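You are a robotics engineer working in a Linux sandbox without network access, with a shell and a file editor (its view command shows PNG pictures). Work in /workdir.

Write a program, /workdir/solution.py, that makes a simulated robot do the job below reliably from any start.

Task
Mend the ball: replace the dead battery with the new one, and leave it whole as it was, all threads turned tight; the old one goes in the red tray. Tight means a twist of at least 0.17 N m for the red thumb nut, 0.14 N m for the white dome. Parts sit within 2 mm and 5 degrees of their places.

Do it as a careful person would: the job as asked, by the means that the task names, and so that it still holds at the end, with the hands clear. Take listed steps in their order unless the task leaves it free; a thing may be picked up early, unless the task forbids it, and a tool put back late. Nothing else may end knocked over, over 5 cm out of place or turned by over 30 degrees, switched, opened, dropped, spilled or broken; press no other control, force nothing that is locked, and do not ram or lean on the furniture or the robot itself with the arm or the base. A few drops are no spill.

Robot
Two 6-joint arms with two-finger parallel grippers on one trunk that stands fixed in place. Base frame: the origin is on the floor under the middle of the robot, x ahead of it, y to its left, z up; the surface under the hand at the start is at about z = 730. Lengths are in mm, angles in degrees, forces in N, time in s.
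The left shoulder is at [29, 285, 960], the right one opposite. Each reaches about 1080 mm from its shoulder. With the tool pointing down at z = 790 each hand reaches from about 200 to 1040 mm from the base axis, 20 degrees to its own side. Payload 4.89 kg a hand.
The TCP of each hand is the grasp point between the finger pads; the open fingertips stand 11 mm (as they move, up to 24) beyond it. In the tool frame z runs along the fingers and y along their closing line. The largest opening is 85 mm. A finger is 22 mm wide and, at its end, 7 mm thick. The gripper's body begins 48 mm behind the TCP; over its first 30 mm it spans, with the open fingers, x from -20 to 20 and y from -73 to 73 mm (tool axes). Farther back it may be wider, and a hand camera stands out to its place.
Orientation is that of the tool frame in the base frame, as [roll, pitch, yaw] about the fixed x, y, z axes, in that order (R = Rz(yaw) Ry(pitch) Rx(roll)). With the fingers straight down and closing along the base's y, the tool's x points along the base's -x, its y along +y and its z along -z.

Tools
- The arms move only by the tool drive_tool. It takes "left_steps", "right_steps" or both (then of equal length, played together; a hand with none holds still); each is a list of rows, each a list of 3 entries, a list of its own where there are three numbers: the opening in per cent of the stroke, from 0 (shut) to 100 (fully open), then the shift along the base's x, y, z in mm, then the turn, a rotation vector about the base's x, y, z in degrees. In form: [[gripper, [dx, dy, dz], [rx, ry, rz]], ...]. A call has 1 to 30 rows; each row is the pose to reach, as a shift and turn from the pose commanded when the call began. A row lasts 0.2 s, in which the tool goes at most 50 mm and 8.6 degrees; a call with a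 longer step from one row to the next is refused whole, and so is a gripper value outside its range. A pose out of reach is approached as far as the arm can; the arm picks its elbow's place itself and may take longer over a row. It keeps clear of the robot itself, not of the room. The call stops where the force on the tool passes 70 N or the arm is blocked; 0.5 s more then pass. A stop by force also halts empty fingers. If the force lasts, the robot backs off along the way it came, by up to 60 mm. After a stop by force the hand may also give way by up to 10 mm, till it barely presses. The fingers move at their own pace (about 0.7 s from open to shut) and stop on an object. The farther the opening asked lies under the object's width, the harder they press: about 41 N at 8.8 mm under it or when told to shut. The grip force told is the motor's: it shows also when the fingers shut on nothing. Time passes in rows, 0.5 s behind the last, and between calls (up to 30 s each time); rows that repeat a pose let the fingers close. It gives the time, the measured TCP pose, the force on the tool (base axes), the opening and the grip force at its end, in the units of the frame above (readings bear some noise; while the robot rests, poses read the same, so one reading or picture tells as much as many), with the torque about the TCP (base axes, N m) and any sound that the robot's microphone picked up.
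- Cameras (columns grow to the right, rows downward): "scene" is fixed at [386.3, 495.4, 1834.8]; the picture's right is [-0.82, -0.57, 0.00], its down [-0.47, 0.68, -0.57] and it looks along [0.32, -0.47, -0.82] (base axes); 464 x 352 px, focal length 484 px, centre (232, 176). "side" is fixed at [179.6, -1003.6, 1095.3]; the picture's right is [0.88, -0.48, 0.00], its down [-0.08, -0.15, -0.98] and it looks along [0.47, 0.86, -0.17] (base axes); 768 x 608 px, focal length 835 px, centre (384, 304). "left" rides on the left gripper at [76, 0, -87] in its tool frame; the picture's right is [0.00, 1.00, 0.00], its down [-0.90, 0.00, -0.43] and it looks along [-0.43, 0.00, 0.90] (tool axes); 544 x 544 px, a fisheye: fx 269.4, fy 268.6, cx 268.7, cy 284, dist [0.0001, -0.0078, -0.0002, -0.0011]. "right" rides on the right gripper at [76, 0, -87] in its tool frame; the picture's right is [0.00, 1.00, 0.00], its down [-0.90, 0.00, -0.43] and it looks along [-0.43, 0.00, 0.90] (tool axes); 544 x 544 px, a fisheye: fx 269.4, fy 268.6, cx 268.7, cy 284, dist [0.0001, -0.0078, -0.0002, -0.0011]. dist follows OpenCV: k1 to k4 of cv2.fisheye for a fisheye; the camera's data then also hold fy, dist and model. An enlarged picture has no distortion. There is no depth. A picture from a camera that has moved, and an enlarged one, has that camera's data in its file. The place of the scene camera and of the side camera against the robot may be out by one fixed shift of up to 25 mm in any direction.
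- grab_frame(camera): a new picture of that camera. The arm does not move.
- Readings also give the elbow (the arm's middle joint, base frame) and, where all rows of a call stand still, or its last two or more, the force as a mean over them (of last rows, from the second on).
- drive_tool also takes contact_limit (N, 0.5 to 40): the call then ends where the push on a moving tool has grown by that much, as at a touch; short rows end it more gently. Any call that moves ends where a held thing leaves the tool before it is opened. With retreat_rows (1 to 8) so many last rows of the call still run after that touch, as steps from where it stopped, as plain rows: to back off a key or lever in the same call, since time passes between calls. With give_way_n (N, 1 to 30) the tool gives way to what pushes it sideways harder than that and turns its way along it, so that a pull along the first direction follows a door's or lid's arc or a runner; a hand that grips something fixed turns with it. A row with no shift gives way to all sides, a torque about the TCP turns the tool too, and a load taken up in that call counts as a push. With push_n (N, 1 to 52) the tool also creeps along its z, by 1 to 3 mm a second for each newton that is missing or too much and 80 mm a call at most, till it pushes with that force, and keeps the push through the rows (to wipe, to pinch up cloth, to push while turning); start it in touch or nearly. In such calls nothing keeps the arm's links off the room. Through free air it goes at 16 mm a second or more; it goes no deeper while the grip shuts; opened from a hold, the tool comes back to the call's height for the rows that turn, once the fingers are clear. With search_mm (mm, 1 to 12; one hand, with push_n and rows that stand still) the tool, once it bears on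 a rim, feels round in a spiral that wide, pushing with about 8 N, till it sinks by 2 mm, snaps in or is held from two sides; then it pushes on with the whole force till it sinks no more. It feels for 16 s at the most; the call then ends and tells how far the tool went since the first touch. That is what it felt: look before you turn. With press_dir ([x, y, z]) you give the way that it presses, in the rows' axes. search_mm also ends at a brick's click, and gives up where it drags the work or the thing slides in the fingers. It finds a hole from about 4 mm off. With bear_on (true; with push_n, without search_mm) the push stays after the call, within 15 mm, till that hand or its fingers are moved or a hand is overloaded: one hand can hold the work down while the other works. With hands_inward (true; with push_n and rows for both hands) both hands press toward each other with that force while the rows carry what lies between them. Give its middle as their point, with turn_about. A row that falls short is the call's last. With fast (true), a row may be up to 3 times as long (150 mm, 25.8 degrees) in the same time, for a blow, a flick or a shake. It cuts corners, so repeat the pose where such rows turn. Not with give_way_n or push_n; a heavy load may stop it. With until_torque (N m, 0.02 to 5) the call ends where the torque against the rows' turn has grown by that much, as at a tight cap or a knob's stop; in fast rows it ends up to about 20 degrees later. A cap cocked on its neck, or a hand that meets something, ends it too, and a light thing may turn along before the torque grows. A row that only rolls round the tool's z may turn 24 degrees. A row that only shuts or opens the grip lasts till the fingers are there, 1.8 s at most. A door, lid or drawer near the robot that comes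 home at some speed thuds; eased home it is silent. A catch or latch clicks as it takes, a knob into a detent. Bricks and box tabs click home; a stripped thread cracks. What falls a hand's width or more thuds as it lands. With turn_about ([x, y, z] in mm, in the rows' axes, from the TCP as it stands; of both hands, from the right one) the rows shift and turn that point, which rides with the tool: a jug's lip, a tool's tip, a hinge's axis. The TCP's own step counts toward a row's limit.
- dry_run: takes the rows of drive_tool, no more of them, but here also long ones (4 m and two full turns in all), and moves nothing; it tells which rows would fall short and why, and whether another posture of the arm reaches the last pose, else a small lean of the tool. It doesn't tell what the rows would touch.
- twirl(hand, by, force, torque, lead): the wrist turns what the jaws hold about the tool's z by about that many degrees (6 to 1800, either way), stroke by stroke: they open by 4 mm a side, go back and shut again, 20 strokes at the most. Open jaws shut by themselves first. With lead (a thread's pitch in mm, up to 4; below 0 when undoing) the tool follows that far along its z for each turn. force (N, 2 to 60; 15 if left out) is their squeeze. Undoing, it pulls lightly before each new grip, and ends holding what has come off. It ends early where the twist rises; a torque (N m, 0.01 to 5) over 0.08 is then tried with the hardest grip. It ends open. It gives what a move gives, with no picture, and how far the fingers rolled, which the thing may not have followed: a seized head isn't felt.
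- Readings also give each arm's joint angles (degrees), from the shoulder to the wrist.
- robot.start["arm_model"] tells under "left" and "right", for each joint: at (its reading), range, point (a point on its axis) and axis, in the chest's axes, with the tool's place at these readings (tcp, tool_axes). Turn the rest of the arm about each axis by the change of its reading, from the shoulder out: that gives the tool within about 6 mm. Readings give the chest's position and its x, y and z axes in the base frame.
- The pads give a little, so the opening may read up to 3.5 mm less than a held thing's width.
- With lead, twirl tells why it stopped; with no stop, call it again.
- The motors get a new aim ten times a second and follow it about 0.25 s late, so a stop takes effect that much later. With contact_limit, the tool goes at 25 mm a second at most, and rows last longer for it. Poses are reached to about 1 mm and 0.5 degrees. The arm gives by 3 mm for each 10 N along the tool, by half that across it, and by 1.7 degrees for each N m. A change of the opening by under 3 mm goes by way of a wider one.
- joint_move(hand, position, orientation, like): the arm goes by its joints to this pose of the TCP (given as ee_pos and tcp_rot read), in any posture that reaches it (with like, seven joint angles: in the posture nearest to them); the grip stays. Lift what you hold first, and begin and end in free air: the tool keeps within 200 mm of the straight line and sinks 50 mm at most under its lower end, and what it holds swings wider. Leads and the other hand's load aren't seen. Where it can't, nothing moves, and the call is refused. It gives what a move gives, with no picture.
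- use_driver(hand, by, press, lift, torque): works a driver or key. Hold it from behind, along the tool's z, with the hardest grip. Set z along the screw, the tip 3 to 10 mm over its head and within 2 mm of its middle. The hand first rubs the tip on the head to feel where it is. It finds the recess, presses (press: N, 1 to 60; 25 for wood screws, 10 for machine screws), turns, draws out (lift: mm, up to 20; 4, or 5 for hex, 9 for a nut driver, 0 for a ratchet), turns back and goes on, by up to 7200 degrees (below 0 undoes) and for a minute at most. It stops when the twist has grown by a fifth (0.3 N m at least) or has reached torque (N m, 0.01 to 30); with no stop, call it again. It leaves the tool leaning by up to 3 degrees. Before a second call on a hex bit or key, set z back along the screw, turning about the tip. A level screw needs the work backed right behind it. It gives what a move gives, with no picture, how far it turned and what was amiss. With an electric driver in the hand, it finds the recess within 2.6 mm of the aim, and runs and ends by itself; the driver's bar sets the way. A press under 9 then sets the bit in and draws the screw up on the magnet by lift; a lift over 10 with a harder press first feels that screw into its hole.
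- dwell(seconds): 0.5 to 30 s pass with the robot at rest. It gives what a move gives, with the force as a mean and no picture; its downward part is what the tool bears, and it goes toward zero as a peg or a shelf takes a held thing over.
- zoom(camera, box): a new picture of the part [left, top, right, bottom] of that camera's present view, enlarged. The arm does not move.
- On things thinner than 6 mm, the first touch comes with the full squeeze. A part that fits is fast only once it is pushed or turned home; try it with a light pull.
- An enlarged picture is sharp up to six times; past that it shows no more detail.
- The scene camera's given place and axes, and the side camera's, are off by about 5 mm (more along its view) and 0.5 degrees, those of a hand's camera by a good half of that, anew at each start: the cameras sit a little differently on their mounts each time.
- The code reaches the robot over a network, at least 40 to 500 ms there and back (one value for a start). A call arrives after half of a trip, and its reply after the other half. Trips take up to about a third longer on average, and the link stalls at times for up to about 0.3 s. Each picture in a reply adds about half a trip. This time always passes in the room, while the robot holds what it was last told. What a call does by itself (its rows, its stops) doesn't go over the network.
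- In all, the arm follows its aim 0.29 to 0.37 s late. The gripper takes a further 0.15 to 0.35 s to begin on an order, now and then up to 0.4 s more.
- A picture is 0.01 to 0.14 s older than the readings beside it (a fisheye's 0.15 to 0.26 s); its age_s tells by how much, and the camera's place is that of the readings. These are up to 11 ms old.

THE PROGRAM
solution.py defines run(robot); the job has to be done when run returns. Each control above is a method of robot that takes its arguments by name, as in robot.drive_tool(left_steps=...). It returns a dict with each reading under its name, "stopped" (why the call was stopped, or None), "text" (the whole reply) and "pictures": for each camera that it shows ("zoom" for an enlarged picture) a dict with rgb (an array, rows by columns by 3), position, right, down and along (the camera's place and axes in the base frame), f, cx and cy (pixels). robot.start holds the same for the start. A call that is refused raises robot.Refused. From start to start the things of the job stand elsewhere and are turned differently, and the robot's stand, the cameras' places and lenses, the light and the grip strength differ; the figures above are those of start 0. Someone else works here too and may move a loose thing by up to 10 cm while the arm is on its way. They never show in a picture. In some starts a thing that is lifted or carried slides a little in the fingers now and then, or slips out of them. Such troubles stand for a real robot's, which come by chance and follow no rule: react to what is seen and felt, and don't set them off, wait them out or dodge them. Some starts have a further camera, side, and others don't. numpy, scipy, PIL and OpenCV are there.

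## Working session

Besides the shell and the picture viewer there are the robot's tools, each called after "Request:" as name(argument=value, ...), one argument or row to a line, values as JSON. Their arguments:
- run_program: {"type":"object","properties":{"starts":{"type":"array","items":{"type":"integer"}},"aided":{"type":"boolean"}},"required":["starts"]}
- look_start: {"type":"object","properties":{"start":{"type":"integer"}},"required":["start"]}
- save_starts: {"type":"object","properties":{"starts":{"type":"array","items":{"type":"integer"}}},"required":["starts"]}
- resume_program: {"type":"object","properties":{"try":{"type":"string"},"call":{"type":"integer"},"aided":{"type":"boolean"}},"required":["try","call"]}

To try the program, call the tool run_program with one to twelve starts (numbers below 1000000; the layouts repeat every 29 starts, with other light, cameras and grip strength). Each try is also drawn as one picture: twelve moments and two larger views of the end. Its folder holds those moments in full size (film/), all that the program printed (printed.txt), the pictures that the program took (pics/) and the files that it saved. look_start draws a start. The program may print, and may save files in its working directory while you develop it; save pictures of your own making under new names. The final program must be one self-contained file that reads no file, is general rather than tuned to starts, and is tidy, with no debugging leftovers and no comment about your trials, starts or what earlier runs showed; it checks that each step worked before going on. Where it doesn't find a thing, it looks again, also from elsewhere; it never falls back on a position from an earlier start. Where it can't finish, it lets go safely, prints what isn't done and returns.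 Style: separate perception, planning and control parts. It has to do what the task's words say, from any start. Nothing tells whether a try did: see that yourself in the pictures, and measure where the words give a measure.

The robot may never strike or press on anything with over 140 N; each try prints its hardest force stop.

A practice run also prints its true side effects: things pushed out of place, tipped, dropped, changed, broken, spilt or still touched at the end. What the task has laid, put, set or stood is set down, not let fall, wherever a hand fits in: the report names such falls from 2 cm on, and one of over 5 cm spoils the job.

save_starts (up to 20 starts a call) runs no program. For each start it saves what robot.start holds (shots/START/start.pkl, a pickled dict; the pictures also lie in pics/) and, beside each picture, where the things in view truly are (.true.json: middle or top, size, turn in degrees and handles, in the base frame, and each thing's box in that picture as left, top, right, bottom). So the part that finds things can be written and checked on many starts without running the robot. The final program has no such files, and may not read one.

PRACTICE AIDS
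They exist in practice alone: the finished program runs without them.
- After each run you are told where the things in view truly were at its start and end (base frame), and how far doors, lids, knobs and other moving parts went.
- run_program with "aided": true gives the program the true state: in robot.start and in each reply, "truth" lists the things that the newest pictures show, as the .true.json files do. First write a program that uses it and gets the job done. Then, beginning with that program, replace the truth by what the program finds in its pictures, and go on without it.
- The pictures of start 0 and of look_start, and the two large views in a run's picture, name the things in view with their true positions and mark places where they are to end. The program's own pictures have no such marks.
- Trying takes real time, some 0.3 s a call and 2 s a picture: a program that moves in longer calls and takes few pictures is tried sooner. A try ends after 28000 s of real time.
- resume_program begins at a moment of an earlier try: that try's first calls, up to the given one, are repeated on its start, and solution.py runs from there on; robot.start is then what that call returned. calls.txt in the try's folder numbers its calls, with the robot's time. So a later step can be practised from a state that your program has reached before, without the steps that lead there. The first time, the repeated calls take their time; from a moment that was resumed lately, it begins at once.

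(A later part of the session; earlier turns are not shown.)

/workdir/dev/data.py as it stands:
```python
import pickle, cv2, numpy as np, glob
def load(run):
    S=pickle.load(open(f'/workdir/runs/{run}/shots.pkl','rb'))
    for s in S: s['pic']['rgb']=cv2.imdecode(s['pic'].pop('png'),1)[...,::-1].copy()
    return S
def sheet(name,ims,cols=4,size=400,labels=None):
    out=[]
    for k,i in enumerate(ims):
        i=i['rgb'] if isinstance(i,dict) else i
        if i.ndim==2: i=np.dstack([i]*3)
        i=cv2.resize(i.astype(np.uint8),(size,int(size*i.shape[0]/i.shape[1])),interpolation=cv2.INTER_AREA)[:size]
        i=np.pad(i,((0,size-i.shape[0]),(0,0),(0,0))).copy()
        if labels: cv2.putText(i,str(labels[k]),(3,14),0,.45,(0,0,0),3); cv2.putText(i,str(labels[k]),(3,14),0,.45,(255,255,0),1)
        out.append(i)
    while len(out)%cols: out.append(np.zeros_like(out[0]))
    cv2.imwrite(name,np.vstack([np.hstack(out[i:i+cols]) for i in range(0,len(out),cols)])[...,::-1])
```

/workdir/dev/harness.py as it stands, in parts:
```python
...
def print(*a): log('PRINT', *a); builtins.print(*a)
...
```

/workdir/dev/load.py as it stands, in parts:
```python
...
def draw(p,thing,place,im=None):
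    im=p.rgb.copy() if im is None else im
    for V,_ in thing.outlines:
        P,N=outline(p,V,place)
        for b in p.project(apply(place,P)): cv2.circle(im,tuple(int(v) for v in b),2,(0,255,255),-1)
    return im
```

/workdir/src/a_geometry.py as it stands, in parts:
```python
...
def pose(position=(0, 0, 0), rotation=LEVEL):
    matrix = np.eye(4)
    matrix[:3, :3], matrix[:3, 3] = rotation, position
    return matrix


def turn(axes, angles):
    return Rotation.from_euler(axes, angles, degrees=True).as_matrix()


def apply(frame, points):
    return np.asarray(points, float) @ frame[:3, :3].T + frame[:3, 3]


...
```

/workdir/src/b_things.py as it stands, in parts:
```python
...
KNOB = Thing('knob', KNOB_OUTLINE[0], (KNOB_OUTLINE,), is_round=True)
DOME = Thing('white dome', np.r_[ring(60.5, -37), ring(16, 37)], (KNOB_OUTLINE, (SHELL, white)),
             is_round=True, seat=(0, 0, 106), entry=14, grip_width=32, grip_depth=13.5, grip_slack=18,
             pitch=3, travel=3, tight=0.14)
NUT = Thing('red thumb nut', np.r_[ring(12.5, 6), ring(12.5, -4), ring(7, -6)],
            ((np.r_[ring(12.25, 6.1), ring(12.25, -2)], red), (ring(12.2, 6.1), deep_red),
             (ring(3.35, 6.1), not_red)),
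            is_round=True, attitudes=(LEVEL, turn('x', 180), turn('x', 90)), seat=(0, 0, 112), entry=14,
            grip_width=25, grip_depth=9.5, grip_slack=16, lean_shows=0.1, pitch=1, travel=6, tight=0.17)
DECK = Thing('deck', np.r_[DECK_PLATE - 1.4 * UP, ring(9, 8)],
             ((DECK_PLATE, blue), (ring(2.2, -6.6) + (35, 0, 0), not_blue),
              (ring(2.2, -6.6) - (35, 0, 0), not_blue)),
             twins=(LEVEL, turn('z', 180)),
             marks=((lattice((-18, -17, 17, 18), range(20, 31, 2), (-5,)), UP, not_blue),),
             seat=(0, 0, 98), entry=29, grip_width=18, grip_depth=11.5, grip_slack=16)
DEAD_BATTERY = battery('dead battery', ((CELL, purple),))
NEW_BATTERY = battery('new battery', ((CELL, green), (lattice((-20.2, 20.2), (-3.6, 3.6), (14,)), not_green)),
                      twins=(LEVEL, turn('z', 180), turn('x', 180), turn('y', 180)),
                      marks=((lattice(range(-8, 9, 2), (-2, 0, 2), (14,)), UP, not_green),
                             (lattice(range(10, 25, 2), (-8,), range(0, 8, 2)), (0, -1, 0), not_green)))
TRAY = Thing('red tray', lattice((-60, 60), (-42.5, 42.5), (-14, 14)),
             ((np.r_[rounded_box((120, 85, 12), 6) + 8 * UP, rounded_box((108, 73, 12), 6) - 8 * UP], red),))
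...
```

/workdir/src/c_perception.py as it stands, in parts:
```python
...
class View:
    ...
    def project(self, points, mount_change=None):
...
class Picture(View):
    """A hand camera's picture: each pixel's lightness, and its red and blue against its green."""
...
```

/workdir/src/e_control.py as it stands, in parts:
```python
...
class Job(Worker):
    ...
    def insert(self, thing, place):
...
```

```bash
cd /workdir; cat runs/015_start0/log.txt | cut -c1-220
```

```text
[8 14s] ball [815.1 -11.8 730. ] right [array([-0.1, -1.6]), array([ 0.3, -9.6])]
[21 40s]     knob [4, 6, 7, 8, 9] q 0.93 shift [6.  1.9 2.6] [821.1 -10.  838.6] err [0.1 0.  2.6] yaw 0.0 tilt 0.0/0 [0.4 3.7 4.2 0.3 0.4 0.2]
[24 52s]     knob [4, 6, 7, 8, 9] q 0.93 shift [-0. -0.  0.] [821.1 -10.  835.7] err [ 0.1  0.  -0.3] yaw 0.0 tilt 0.0/0 [0.4 2.5 6.8 0.3 0.4 0.2]
[39 87s]     knob [11, 13, 14, 15, 16] q 0.93 shift [0.1 0.2 0. ] [821.1  -9.8 835.7] err [ 0.1  0.2 -0.3] yaw 0.0 tilt 0.0/0 [-1.5 -1.5  2.2  0.1  0.4  0.2]
[39 87s] ball [821.1 -10.  729.7]
[46 112s]     measure red tray [18, 19] q 0.75 rough off [ 7.2 -4.1 -2.9] [ 820.9 -189.3  746.9] err [-0.1  0.7  2.9] yaw 179.8 tilt 0.6/0
[51 125s]     measure new battery [20, 21] q 0.90 rough off [ 3.4  0.7 -0. ] [764.8 147.6 744. ] err [-0.2 -0.4  0. ] yaw 0.3 tilt 0.0/0
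[55 135s]     measure white dome [22, 23] q 0.77 rough off [ 0.1 -0.1 -0.3] [821.   -9.8 836. ] err [-0.   0.2  0. ] yaw 0.0 tilt 0.2/0
[55 135s] take_off white dome attempt 0
[58 141s]     confirm white dome [24] q 0.78 shift [-0.2 -0.2  0.2] [820.8 -10.1 836.2] err [-0.2 -0.1  0.2] yaw 0.0 tilt 0.2/0 
[60 145s]     confirm white dome [25] q 0.76 shift [-0.1 -0.4  0.2] [820.9 -10.3 836.2] err [-0.1 -0.3  0.2] yaw 0.0 tilt 0.2/0 
[61 194s]   STOP twirl it has come off its thread and is still held
[61 194s]   twirl -521.0
[66 206s]     gauge white dome [27] q 0.88 shift [ 0.6 -0.3 -1.1] [ 682.6 -144.1  781. ] err [-0.4 -0.1 -0. ] yaw 0.0 tilt 0.5/1 
[68 212s]   lowered 0.3 [ 682.4 -143.3  767. ] err [-0.6 -0.3 -0. ] yaw 0.0 tilt 0.2/0 F [-0.4, 0.1, 0.9] stance [ 680.9 -143.9  814.7    0.2   -0.6    8.4]
[75 227s]     measure white dome [28, 29] q 0.97 rough off [0.6 0.1 0.2] [ 681.9 -143.5  766.8] err [-0.1  0.5 -0.2] yaw 0.0 tilt 0.0/0
[79 237s]     measure red thumb nut [30, 31] q 0.97 rough off [-0.2  0.2 -0.4] [821.2 -10.2 842.1] err [ 0.2 -0.2  0.1] yaw 0.0 tilt 0.3/0
[79 237s] take_off red thumb nut attempt 0
[82 244s]     confirm red thumb nut [32] q 0.94 shift [-0.4 -0.3  0.1] [820.8 -10.5 842.2] err [-0.2 -0.5  0.2] yaw 0.0 tilt 0.3/0 
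[84 247s]     confirm red thumb nut [33] q 0.95 shift [-0.2 -0.5 -0. ] [821.  -10.7 842.1] err [ 0.  -0.7  0.1] yaw 0.0 tilt 0.3/0 
[85 320s]   twirl -890.0
[86 384s]   twirl -720.0
[87 447s]   STOP twirl it has come off its thread and is still held
[87 447s]   twirl -720.0
[90 457s]   STOP drive_tool stopped in row 29 (right hand): the held thing left the tool; the commanded pose is now the measured one
[90 457s] PRINT Trying again: the red thumb nut slipped out.
[95 469s]     measure red thumb nut [35, 36] q 0.01 rough off [4.7 2.2 1.2] [815.8 -14.4 866.9] err [129.8 -70.4 130.9] yaw 0.0 tilt 0.0/0
[100 480s]     measure red thumb nut [38, 39] q 0.96 rough off [-2.   3.7  1.8] [685.5  56.2 736. ] err [-0.5  0.2 -0. ] yaw 0.0 tilt 0.0/0
[104 490s]     measure deck [40, 41] q 0.81 rough off [-0.   0.3 -0.9] [821.1 -10.3 828.6] err [ 0.1 -0.3  0.6] yaw 0.4 tilt 0.2/0
[104 490s] take_off deck attempt 0
[107 497s]     confirm deck [42] q 0.74 shift [-0.1 -0.3 -0.1] [821.  -10.5 828.5] err [-0.  -0.5  0.5] yaw 0.8 tilt 0.2/0 
[109 501s]     confirm deck [43] q 0.82 shift [-0.  -0.2 -0.1] [821.  -10.5 828.4] err [ 0.  -0.5  0.4] yaw 0.7 tilt 0.2/0 
[110 504s]   picked right 18.0 [820.9 -10.2 849.2  -0.1   0.1   1.4]
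[115 518s]     gauge deck [45] q 0.94 shift [ 0.3 -0.   1.6] [674.3 215.4 754.6] err [-0.7 -0.6  0.6] yaw 0.3 tilt 0.2/1 
[117 524s]   lowered 1.5 [674.2 216.3 739.2] err [ 0.2 -0.7  1.2] yaw -0.3 tilt 0.2/0 F [0.2, -0.2, 0.0] stance [673.8 216.  758.2  -0.1   0.3  27.4]
[124 539s]     measure deck [46, 47] q 0.97 rough off [-0.2 -0.5  0.7] [674.4 216.9 738.5] err [ 0.4 -0.1  0.5] yaw -0.5 tilt 0.0/0
[128 550s]     measure dead battery [48, 49] q 0.68 rough off [-1.   0.2 -0.3] [794.  -10.9 805. ] err [1.  0.1 0. ] yaw 0.9 tilt 7.3/0
[128 550s] put_in_tray dead battery attempt 0
[131 557s]     confirm dead battery [50] q 0.61 shift [ 0.1  1.6 -0.3] [794.2  -9.2 804.7] err [ 1.2  1.8 -0.3] yaw 1.4 tilt 7.3/0 
[133 561s]     confirm dead battery [51] q 0.63 shift [ 1.4  2.1 -0.3] [795.4  -8.7 804.7] err [ 1.4  2.3 -0.3] yaw 0.5 tilt 7.3/0 
[134 564s]   picked right 16.8 [790.7 -11.4 832.5  -7.4  -1.3  91.8]
[137 573s]     confirm red tray [52] q 0.74 shift [ 0.3 -1.6  0.4] [ 821.1 -190.9  747.4] err [ 0.1 -0.9  3.4] yaw 179.8 tilt 0.6/0 
[138 573s]     gauge dead battery [53] q 0.72 shift [ 0.1 -0.2 -4. ] [ 821.6 -189.4  782.9] err [ 0.6 -0.4 -1.1] yaw -0.7 tilt 0.8/6 
[140 581s]   lowered 0.9 [ 821.1 -189.4  748.6] err [ 1.1 -0.4 -1.4] yaw -1.3 tilt 0.3/5 F [0.6, 0.4, 1.1] stance [ 820.5 -188.6  779.3   -0.5    0.9   90.6]
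[142 584s]   MOVED dead battery [820.0, -189.0, 750.0] -89.0 -> [820.0, -189.0, 748.0] -90.0 0
[148 599s]     measure dead battery [54, 55] q 0.86 rough off [ 1.  -0.5  0.4] [ 820.1 -188.9  748.2] err [0.1 0.1 0.2] yaw 0.4 tilt 0.5/0
[152 609s]     measure red tray [56, 57] q 0.66 rough off [-0.3 -0.5  0.7] [ 821.1 -188.8  746.2] err [0.1 1.2 2.2] yaw 179.9 tilt 1.8/0
[156 620s]     measure new battery [58, 59] q 0.97 rough off [ 0.1 -0.3  0.2] [764.7 147.9 743.8] err [-0.3 -0.1 -0.2] yaw 0.2 tilt 0.0/0
[156 620s] insert new battery attempt 0
[159 628s]     confirm new battery [60] q 1.00 shift [-0.1 -0.1  0. ] [764.6 147.8 743.8] err [-0.4 -0.2 -0.2] yaw 0.4 tilt 0.0/0 
[161 632s]     confirm new battery [61] q 0.98 shift [ 0.1 -0.4  0.1] [764.8 147.5 744. ] err [-0.2 -0.5 -0. ] yaw 0.4 tilt 0.0/0 
[162 635s]   picked right 15.7 [764.9 148.2 770.7   0.   -0.1 -36.8]
[166 646s]     gauge new battery [62] q 1.00 shift [ 0.3 -0.1  0.5] [793.4 -11.  827.3] err [0.4 0.  0.3] yaw 0.7 tilt 0.7/1 
[168 652s]   lowered 0.7 [792.8 -10.9 805.4] err [-0.2  0.1  0.4] yaw 0.2 tilt 0.2/0 F [1.6, 0.4, 0.2] stance [793.  -10.6 831.6   0.5  -0.2  91. ]
[175 670s]     measure new battery [63, 64] q 0.82 rough off [-1.1 -0.4  0.2] [793.7 -10.5 805.2] err [0.7 0.5 0.2] yaw -0.2 tilt 1.2/0
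[179 680s]     measure deck [65, 66] q 0.97 rough off [ 0.   0.1 -0.1] [674.4 216.7 738.5] err [ 0.4 -0.3  0.5] yaw -0.4 tilt 0.0/0
[179 680s] insert deck attempt 0
[181 686s]   MOVED electronics deck [674.0, 217.0, 738.0] -58.0 -> [755.0, 160.0, 738.0] -56.0 0
[182 686s]     confirm deck [67] q 0.00 shift [0. 0. 0.] [674.4 216.7 738.5] err [-80.6  56.7   0.5] yaw -2.4 tilt 0.0/0 
[182 686s] PRINT Trying again: the deck isn't where it was.
[187 698s]     measure deck [68, 69] q 0.00 rough off [0.  0.  0.8] [674.4 216.7 737.7] err [-80.6  56.7  -0.3] yaw 177.6 tilt 0.0/0
[192 709s]     measure deck [71, 72] q 0.95 rough off [-5.3 -0.2 -0.8] [755.5 159.8 738.5] err [ 0.5 -0.2  0.5] yaw 0.4 tilt 0.0/0
[192 709s] insert deck attempt 1
[195 715s]     confirm deck [73] q 0.88 shift [-0.1 -0.2  0.2] [755.4 159.5 738.7] err [ 0.4 -0.5  0.7] yaw 0.5 tilt 0.0/0 
[197 719s]     confirm deck [74] q 0.88 shift [-0.2 -0.5  0.1] [755.3 159.3 738.6] err [ 0.3 -0.7  0.6] yaw 0.4 tilt 0.0/0 
[198 722s]   picked right 17.5 [755.5 159.8 758.9  -0.1  -0.   34.4]
[201 732s]     gauge deck [75] q 0.91 shift [-0.  -0.1  0.4] [821.1  -9.7 863. ] err [ 0.1 -0.7  0. ] yaw 0.3 tilt 1.1/0 
[203 741s]   lowered 0.8 [821.1  -9.8 828.5] err [0.1 0.2 0.5] yaw 0.3 tilt 0.2/1 F [0.3, 1.0, -0.1] stance [820.7  -9.8 848.8  -0.2  -0.9   1.4]
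[210 755s]     measure deck [76, 77] q 0.82 rough off [-0.1 -0.   0. ] [821.2  -9.9 828.6] err [0.2 0.1 0.6] yaw 0.4 tilt 0.1/0
[214 766s]     measure red thumb nut [78, 79] q 0.97 rough off [ 0.   0.1 -0.1] [685.5  56.1 736. ] err [-0.5  0.1  0. ] yaw 0.0 tilt 0.0/0
[214 766s] insert red thumb nut attempt 0
[217 772s]     confirm red thumb nut [80] q 1.00 shift [ 0.2 -0.  -0.1] [685.6  56.1 736. ] err [-0.4  0.1 -0. ] yaw 0.0 tilt 0.0/0 
[219 775s]     confirm red thumb nut [81] q 0.95 shift [ 0.3 -0.2 -0. ] [685.7  55.9 736. ] err [-0.3 -0.1 -0. ] yaw 0.0 tilt 0.0/0 
[220 778s]   picked right 24.6 [685.3  56.1 756.2  -0.    0.1  28.2]
[223 786s]     gauge red thumb nut [82] q 0.95 shift [ 0.4 -0.2  0.3] [820.6 -10.5 868.4] err [-0.4 -0.5  0.4] yaw 0.0 tilt 0.4/2 
[225 793s]   lowered 0.5 [821.   -9.7 848.2] err [0.  0.3 0.2] yaw 0.0 tilt 0.3/0 F [-0.1, -0.5, 0.0] stance [820.6  -9.7 868.   -0.3  -0.1   1.3]
[232 808s]     measure red thumb nut [83, 84] q 0.90 rough off [-0.  -0.2 -0.1] [821.   -9.5 848.3] err [0.  0.5 0.3] yaw 0.0 tilt 0.1/0
[232 808s] tighten red thumb nut attempt 1
[235 814s]     confirm red thumb nut [85] q 0.85 shift [ 0.1 -0.1  0.1] [821.2 -10.  848.4] err [ 0.2 -0.   0.4] yaw 0.0 tilt 0.0/0 
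[237 817s]     confirm red thumb nut [86] q 0.87 shift [ 0.  0. -0.] [821.1  -9.9 848.3] err [0.1 0.1 0.3] yaw 0.0 tilt 0.0/0 
[238 884s]   twirl 1030.0
[239 945s]   twirl 900.0
[240 980s]   STOP twirl the twist at the wrist rose to the torque asked for
[240 980s]   twirl 254.0
[246 994s]     measure red thumb nut [87, 88] q 0.99 rough off [-0.1  0.4 -0.5] [821.2 -10.4 842.2] err [ 0.2 -0.4  0.2] yaw 0.0 tilt 0.3/0
[250 1004s]     measure white dome [89, 90] q 0.98 rough off [-0.1 -0.1 -0. ] [ 682.  -143.4  766.8] err [ 0.   0.6 -0.2] yaw 0.0 tilt 0.0/0
[250 1004s] insert white dome attempt 0
[253 1010s]     confirm white dome [91] q 0.94 shift [-0.2 -0.2  0.1] [ 681.8 -143.6  766.9] err [-0.2  0.4 -0.1] yaw 0.0 tilt 0.1/0 
[255 1014s]     confirm white dome [92] q 0.90 shift [-0.2 -0.3 -0.1] [ 681.8 -143.6  766.7] err [-0.2  0.4 -0.3] yaw 0.0 tilt 0.0/0 
[256 1016s]   picked right 31.5 [ 682.2 -143.4  813.3   -0.     0.     8.2]
[258 1021s]   STOP drive_tool stopped in row 8 (right hand): the held thing left the tool; the commanded pose is now the measured one
[258 1021s] PRINT Trying again: the white dome slipped out.
[263 1032s]     measure white dome [93, 94] q 0.04 rough off [-1.8  3.9  5.4] [ 683.8 -147.2  761.4] err [ 22.8 -50.2  -5.6] yaw 0.0 tilt 0.1/0
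[268 1044s]     measure white dome [96, 97] q 0.96 rough off [-5.3 -4.9 -0. ] [661.1 -97.1 766.7] err [ 0.1 -0.1 -0.3] yaw 0.0 tilt 0.0/0
[268 1044s] insert white dome attempt 1
[271 1049s]     confirm white dome [98] q 0.97 shift [-0.1 -0.1  0.2] [661.1 -97.2 766.9] err [ 0.1 -0.2 -0.1] yaw 0.0 tilt 0.1/0 
[273 1053s]     confirm white dome [99] q 0.87 shift [ 0.1 -0.4  0.1] [661.2 -97.5 766.9] err [ 0.2 -0.5 -0.1] yaw 0.0 tilt 0.0/0 
[274 1056s]   picked right 31.7 [661.1 -97.5 813.3   0.   -0.   24.2]
[278 1066s]     gauge white dome [100] q 0.83 shift [ 0.3 -0.1  0.3] [822.4 -10.3 860.2] err [-0.6 -0.3  0.2] yaw 0.0 tilt 0.7/0 
[280 1073s]   lowered 0.6 [821.1  -9.7 839.3] err [ 0.1 -0.7  0.3] yaw 0.0 tilt 0.1/0 F [-0.3, 0.0, 0.6] stance [820.2  -9.8 885.6  -0.2  -0.7  16.8]
[287 1088s]     measure white dome [101, 102] q 0.74 rough off [0.2 0.3 0.4] [820.9  -9.9 838.8] err [-0.1  0.1 -0.2] yaw 0.0 tilt 0.1/0
[287 1088s] tighten white dome attempt 2
[290 1093s]     confirm white dome [103] q 0.80 shift [-0.3 -0.2  0.3] [820.8 -10.1 839.1] err [-0.2 -0.1  0.1] yaw 0.0 tilt 0.0/0 
[292 1098s]     confirm white dome [104] q 0.77 shift [-0.3 -0.2  0.1] [820.7 -10.1 838.9] err [-0.3 -0.1 -0.1] yaw 0.0 tilt 0.0/0 
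[293 1137s]   STOP twirl the twist at the wrist rose to the torque asked for
[293 1137s]   twirl 358.0
[299 1149s]     measure white dome [105, 106] q 0.77 rough off [ 0.1  0.2 -0.1] [821.  -10.2 835.8] err [-0.  -0.2 -0.2] yaw 0.0 tilt 0.2/0
[303 1160s]     measure dead battery [107, 108] q 0.86 rough off [0.1 0.2 0.3] [ 820.  -189.1  747.9] err [ 0.  -0.1 -0.1] yaw 0.4 tilt 0.4/0
[307 1170s]     measure red tray [109, 110] q 0.70 rough off [ 0.1 -0.2  0.1] [ 821.1 -188.5  746.1] err [0.1 1.5 2.1] yaw 179.9 tilt 1.6/0
[309 1179s] PRINT The ball is mended.
[309 1179s] cpu 27 pictures 111
```

View /workdir/runs/015_start0/film.png

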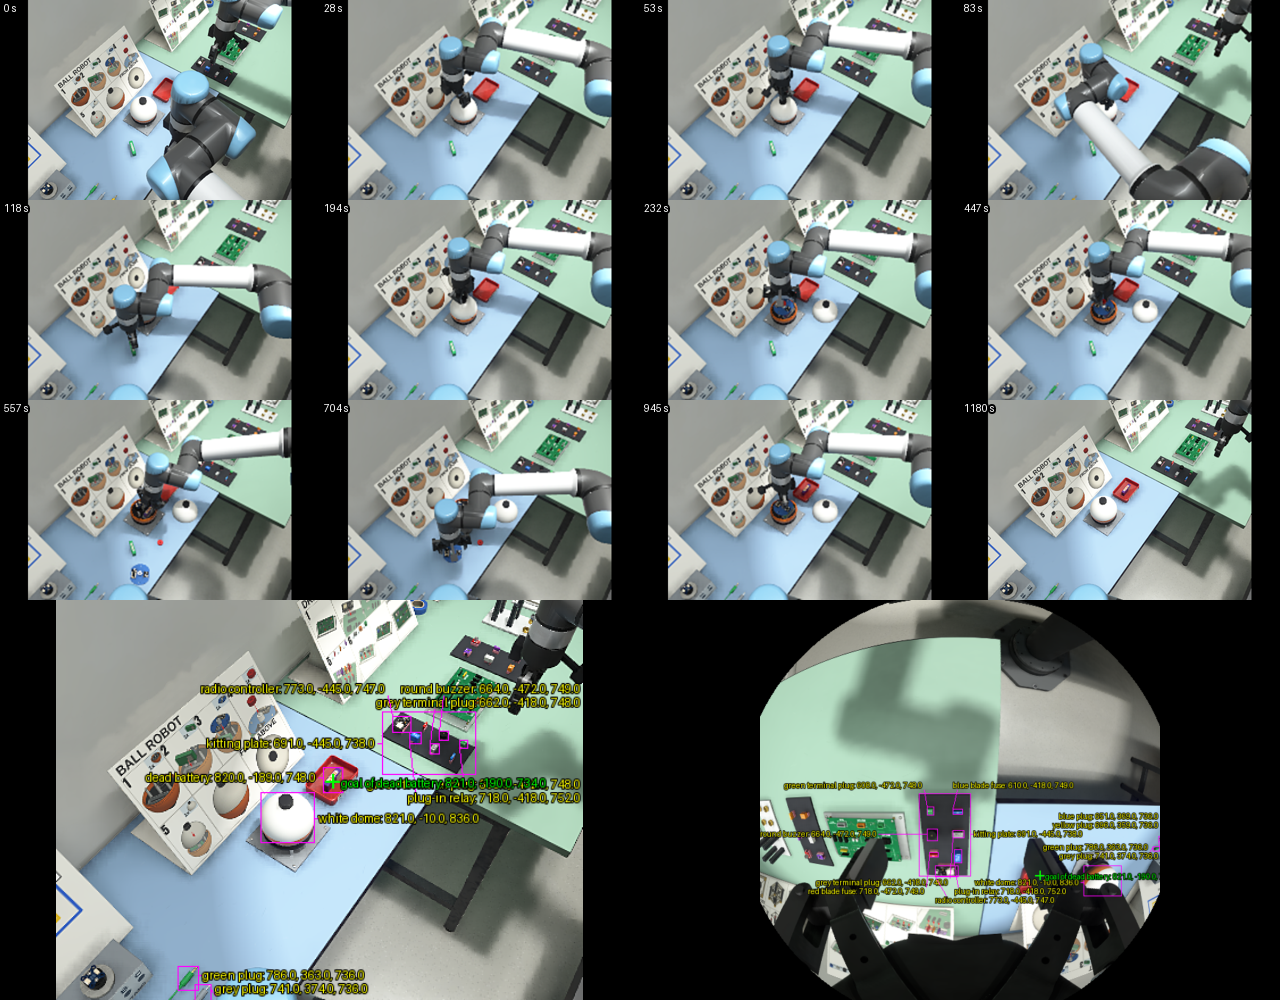

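```bash
cd /workdir; cat >> dev/load.py <<'E'
import pickle
THINGS={t.name:t for t in (DOME,NUT,DECK,DEAD_BATTERY,NEW_BATTERY,TRAY,KNOB)}
TRUE={'deck':'electronics deck','knob':'white dome'}
class Dump:
    def __init__(s,run):
        s.run=run; d=pickle.load(open(glob.glob(f'/workdir/runs/{run}*/dump.pkl')[0],'rb')); s.shots,s.events,s.scene=d['shots'],d['events'],d['scene']
    def pic(s,i):
        h=s.shots[i]; d=dict(h['pic']); d['rgb']=cv2.imdecode(d['png'],1)[...,::-1].copy()
        p=Picture(d,h['tool'],h['mount'],h['width'],h['cast']); p.rgb=d['rgb']; return p
    def truth(s,i,name): return s.shots[i]['truth'].get(TRUE.get(name,name))
    def overlay(s,e,place=None): return [draw(s.pic(i),THINGS[e['thing']],e['place'] if place is None else place) for i in e['pics']]
    def event(s,i): return [e for e in s.events if i in e['pics']][-1]
    def grid(s):
        g=s.scene; return np.dstack([g['bare']*255,g['ground']*120,g['surroundings']])[::-1,::-1].astype(np.uint8)
E
cat > /tmp/v/s2.py <<'E'
import sys; sys.path.insert(0,'/workdir/dev')
from load import *
D=Dump('015_start0')
ims=[D.pic(1).rgb,D.pic(3).rgb,D.grid(),D.pic(26).rgb]
for i in (18,48,56,54): ims+=D.overlay(D.event(i))
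sheet('/tmp/v/a.png',ims,4,450)
E
python /tmp/v/s2.py; grep -i -A8 '"red tray"' start0/pics/000_scene.true.json 2>/dev/null | head -20; python -c "
import json,glob
for t in json.load(open(glob.glob('/workdir/shots/0/pics/*scene.true.json')[0])):
    if 'tray' in t['name'] or 'scrap' in t['name']: print(t)"
```

```text
Traceback (most recent call last):
  File "<string>", line 4, in <module>
    if 'tray' in t['name'] or 'scrap' in t['name']: print(t)
                 ~^^^^^^^^
TypeError: string indices must be integers, not 'str'
```

View /tmp/v/a.png

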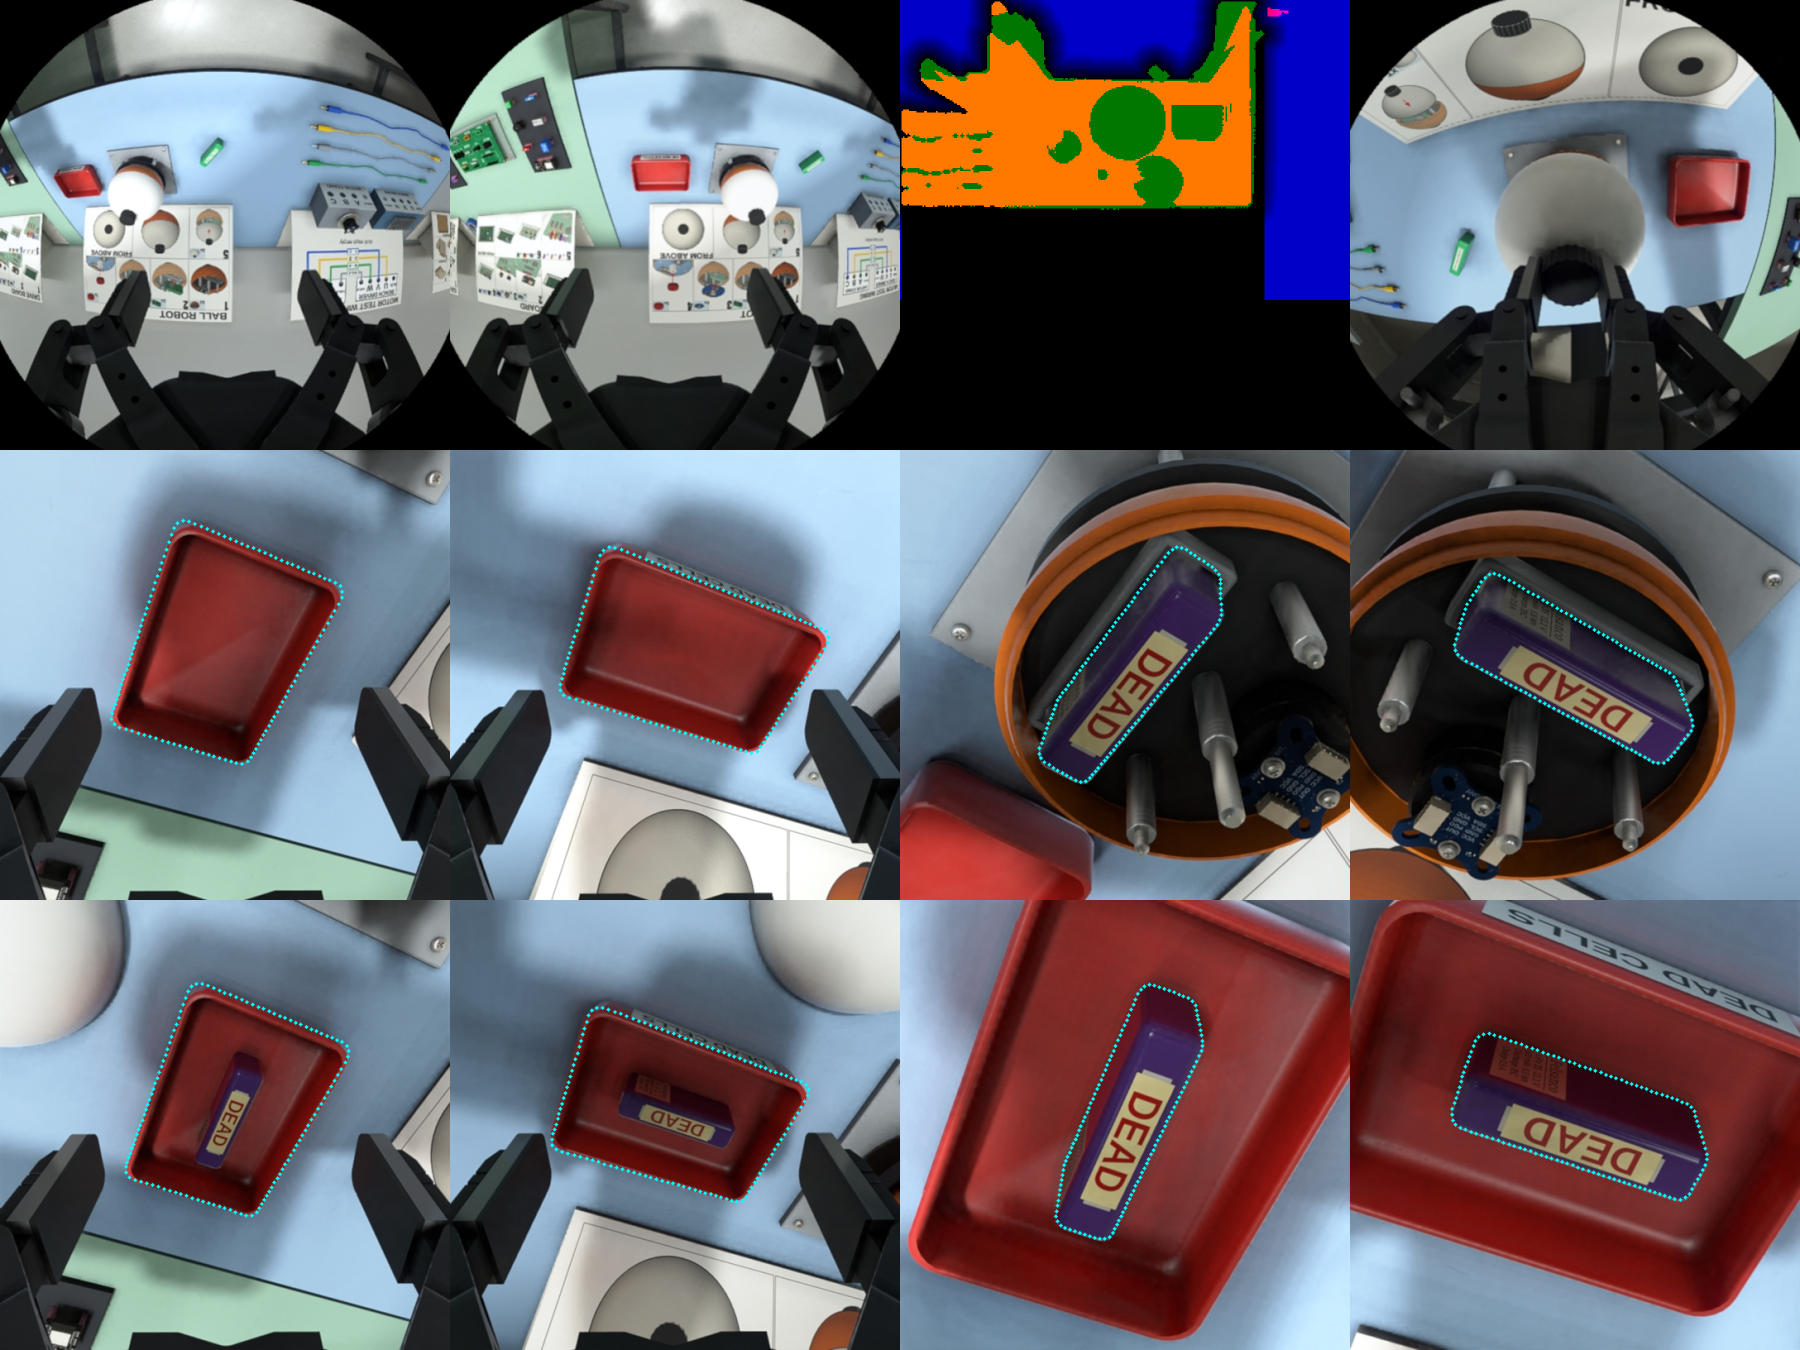

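```bash
cd /workdir; cat > /tmp/v/s2.py <<'E'
import sys; sys.path.insert(0,'/workdir/dev')
from load import *
D=Dump('015_start0')
def ortho(p,place,z,w,h,s=8,plane='top'):
    u,v=np.meshgrid(np.arange(-w,w,1/s),np.arange(h,-h,-1/s))
    P=np.dstack([u,v,np.full_like(u,z)]) if plane=='top' else np.dstack([u,np.full_like(u,z),v])
    px=p.project(apply(place,P)).astype(np.float32)
    im=cv2.remap(p.rgb,px[...,0],px[...,1],cv2.INTER_LINEAR)
    im=np.clip(im*1.5,0,255).astype(np.uint8)
    for x in range(-w//10*10,w,10): im[:,max(0,int((x+w)*s))]//=2
    for y in range(-h//10*10,h,10): im[min(im.shape[0]-1,int((h-y)*s)),:]//=2
    return im
ims=[]
pl=D.event(54)['place']
ims+= [ortho(D.pic(55),pl,14,36,20,10),ortho(D.pic(55),pl,-8,36,20,10,'side')]
pl=D.event(58)['place']
ims+= [ortho(D.pic(58),pl,-8,36,20,10,'side'),ortho(D.pic(59),pl,-8,36,20,10,'side'),ortho(D.pic(58),pl,8,36,20,10,'side'),ortho(D.pic(59),pl,8,36,20,10,'side')]
pl=pose([821,-190,744],turn('z',-90))
ims+=[ortho(D.pic(18),pl,14,72,50,5),ortho(D.pic(19),pl,14,72,50,5)]
ims=[np.pad(i,((0,500-i.shape[0]),(0,0),(0,0))) for i in ims]
cv2.imwrite('/tmp/v/a.png',np.vstack([np.hstack(ims[i:i+2])[:(400 if i<6 else 500)] for i in range(0,8,2)])[...,::-1])
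E
python /tmp/v/s2.py
```

```text
(no output)
```

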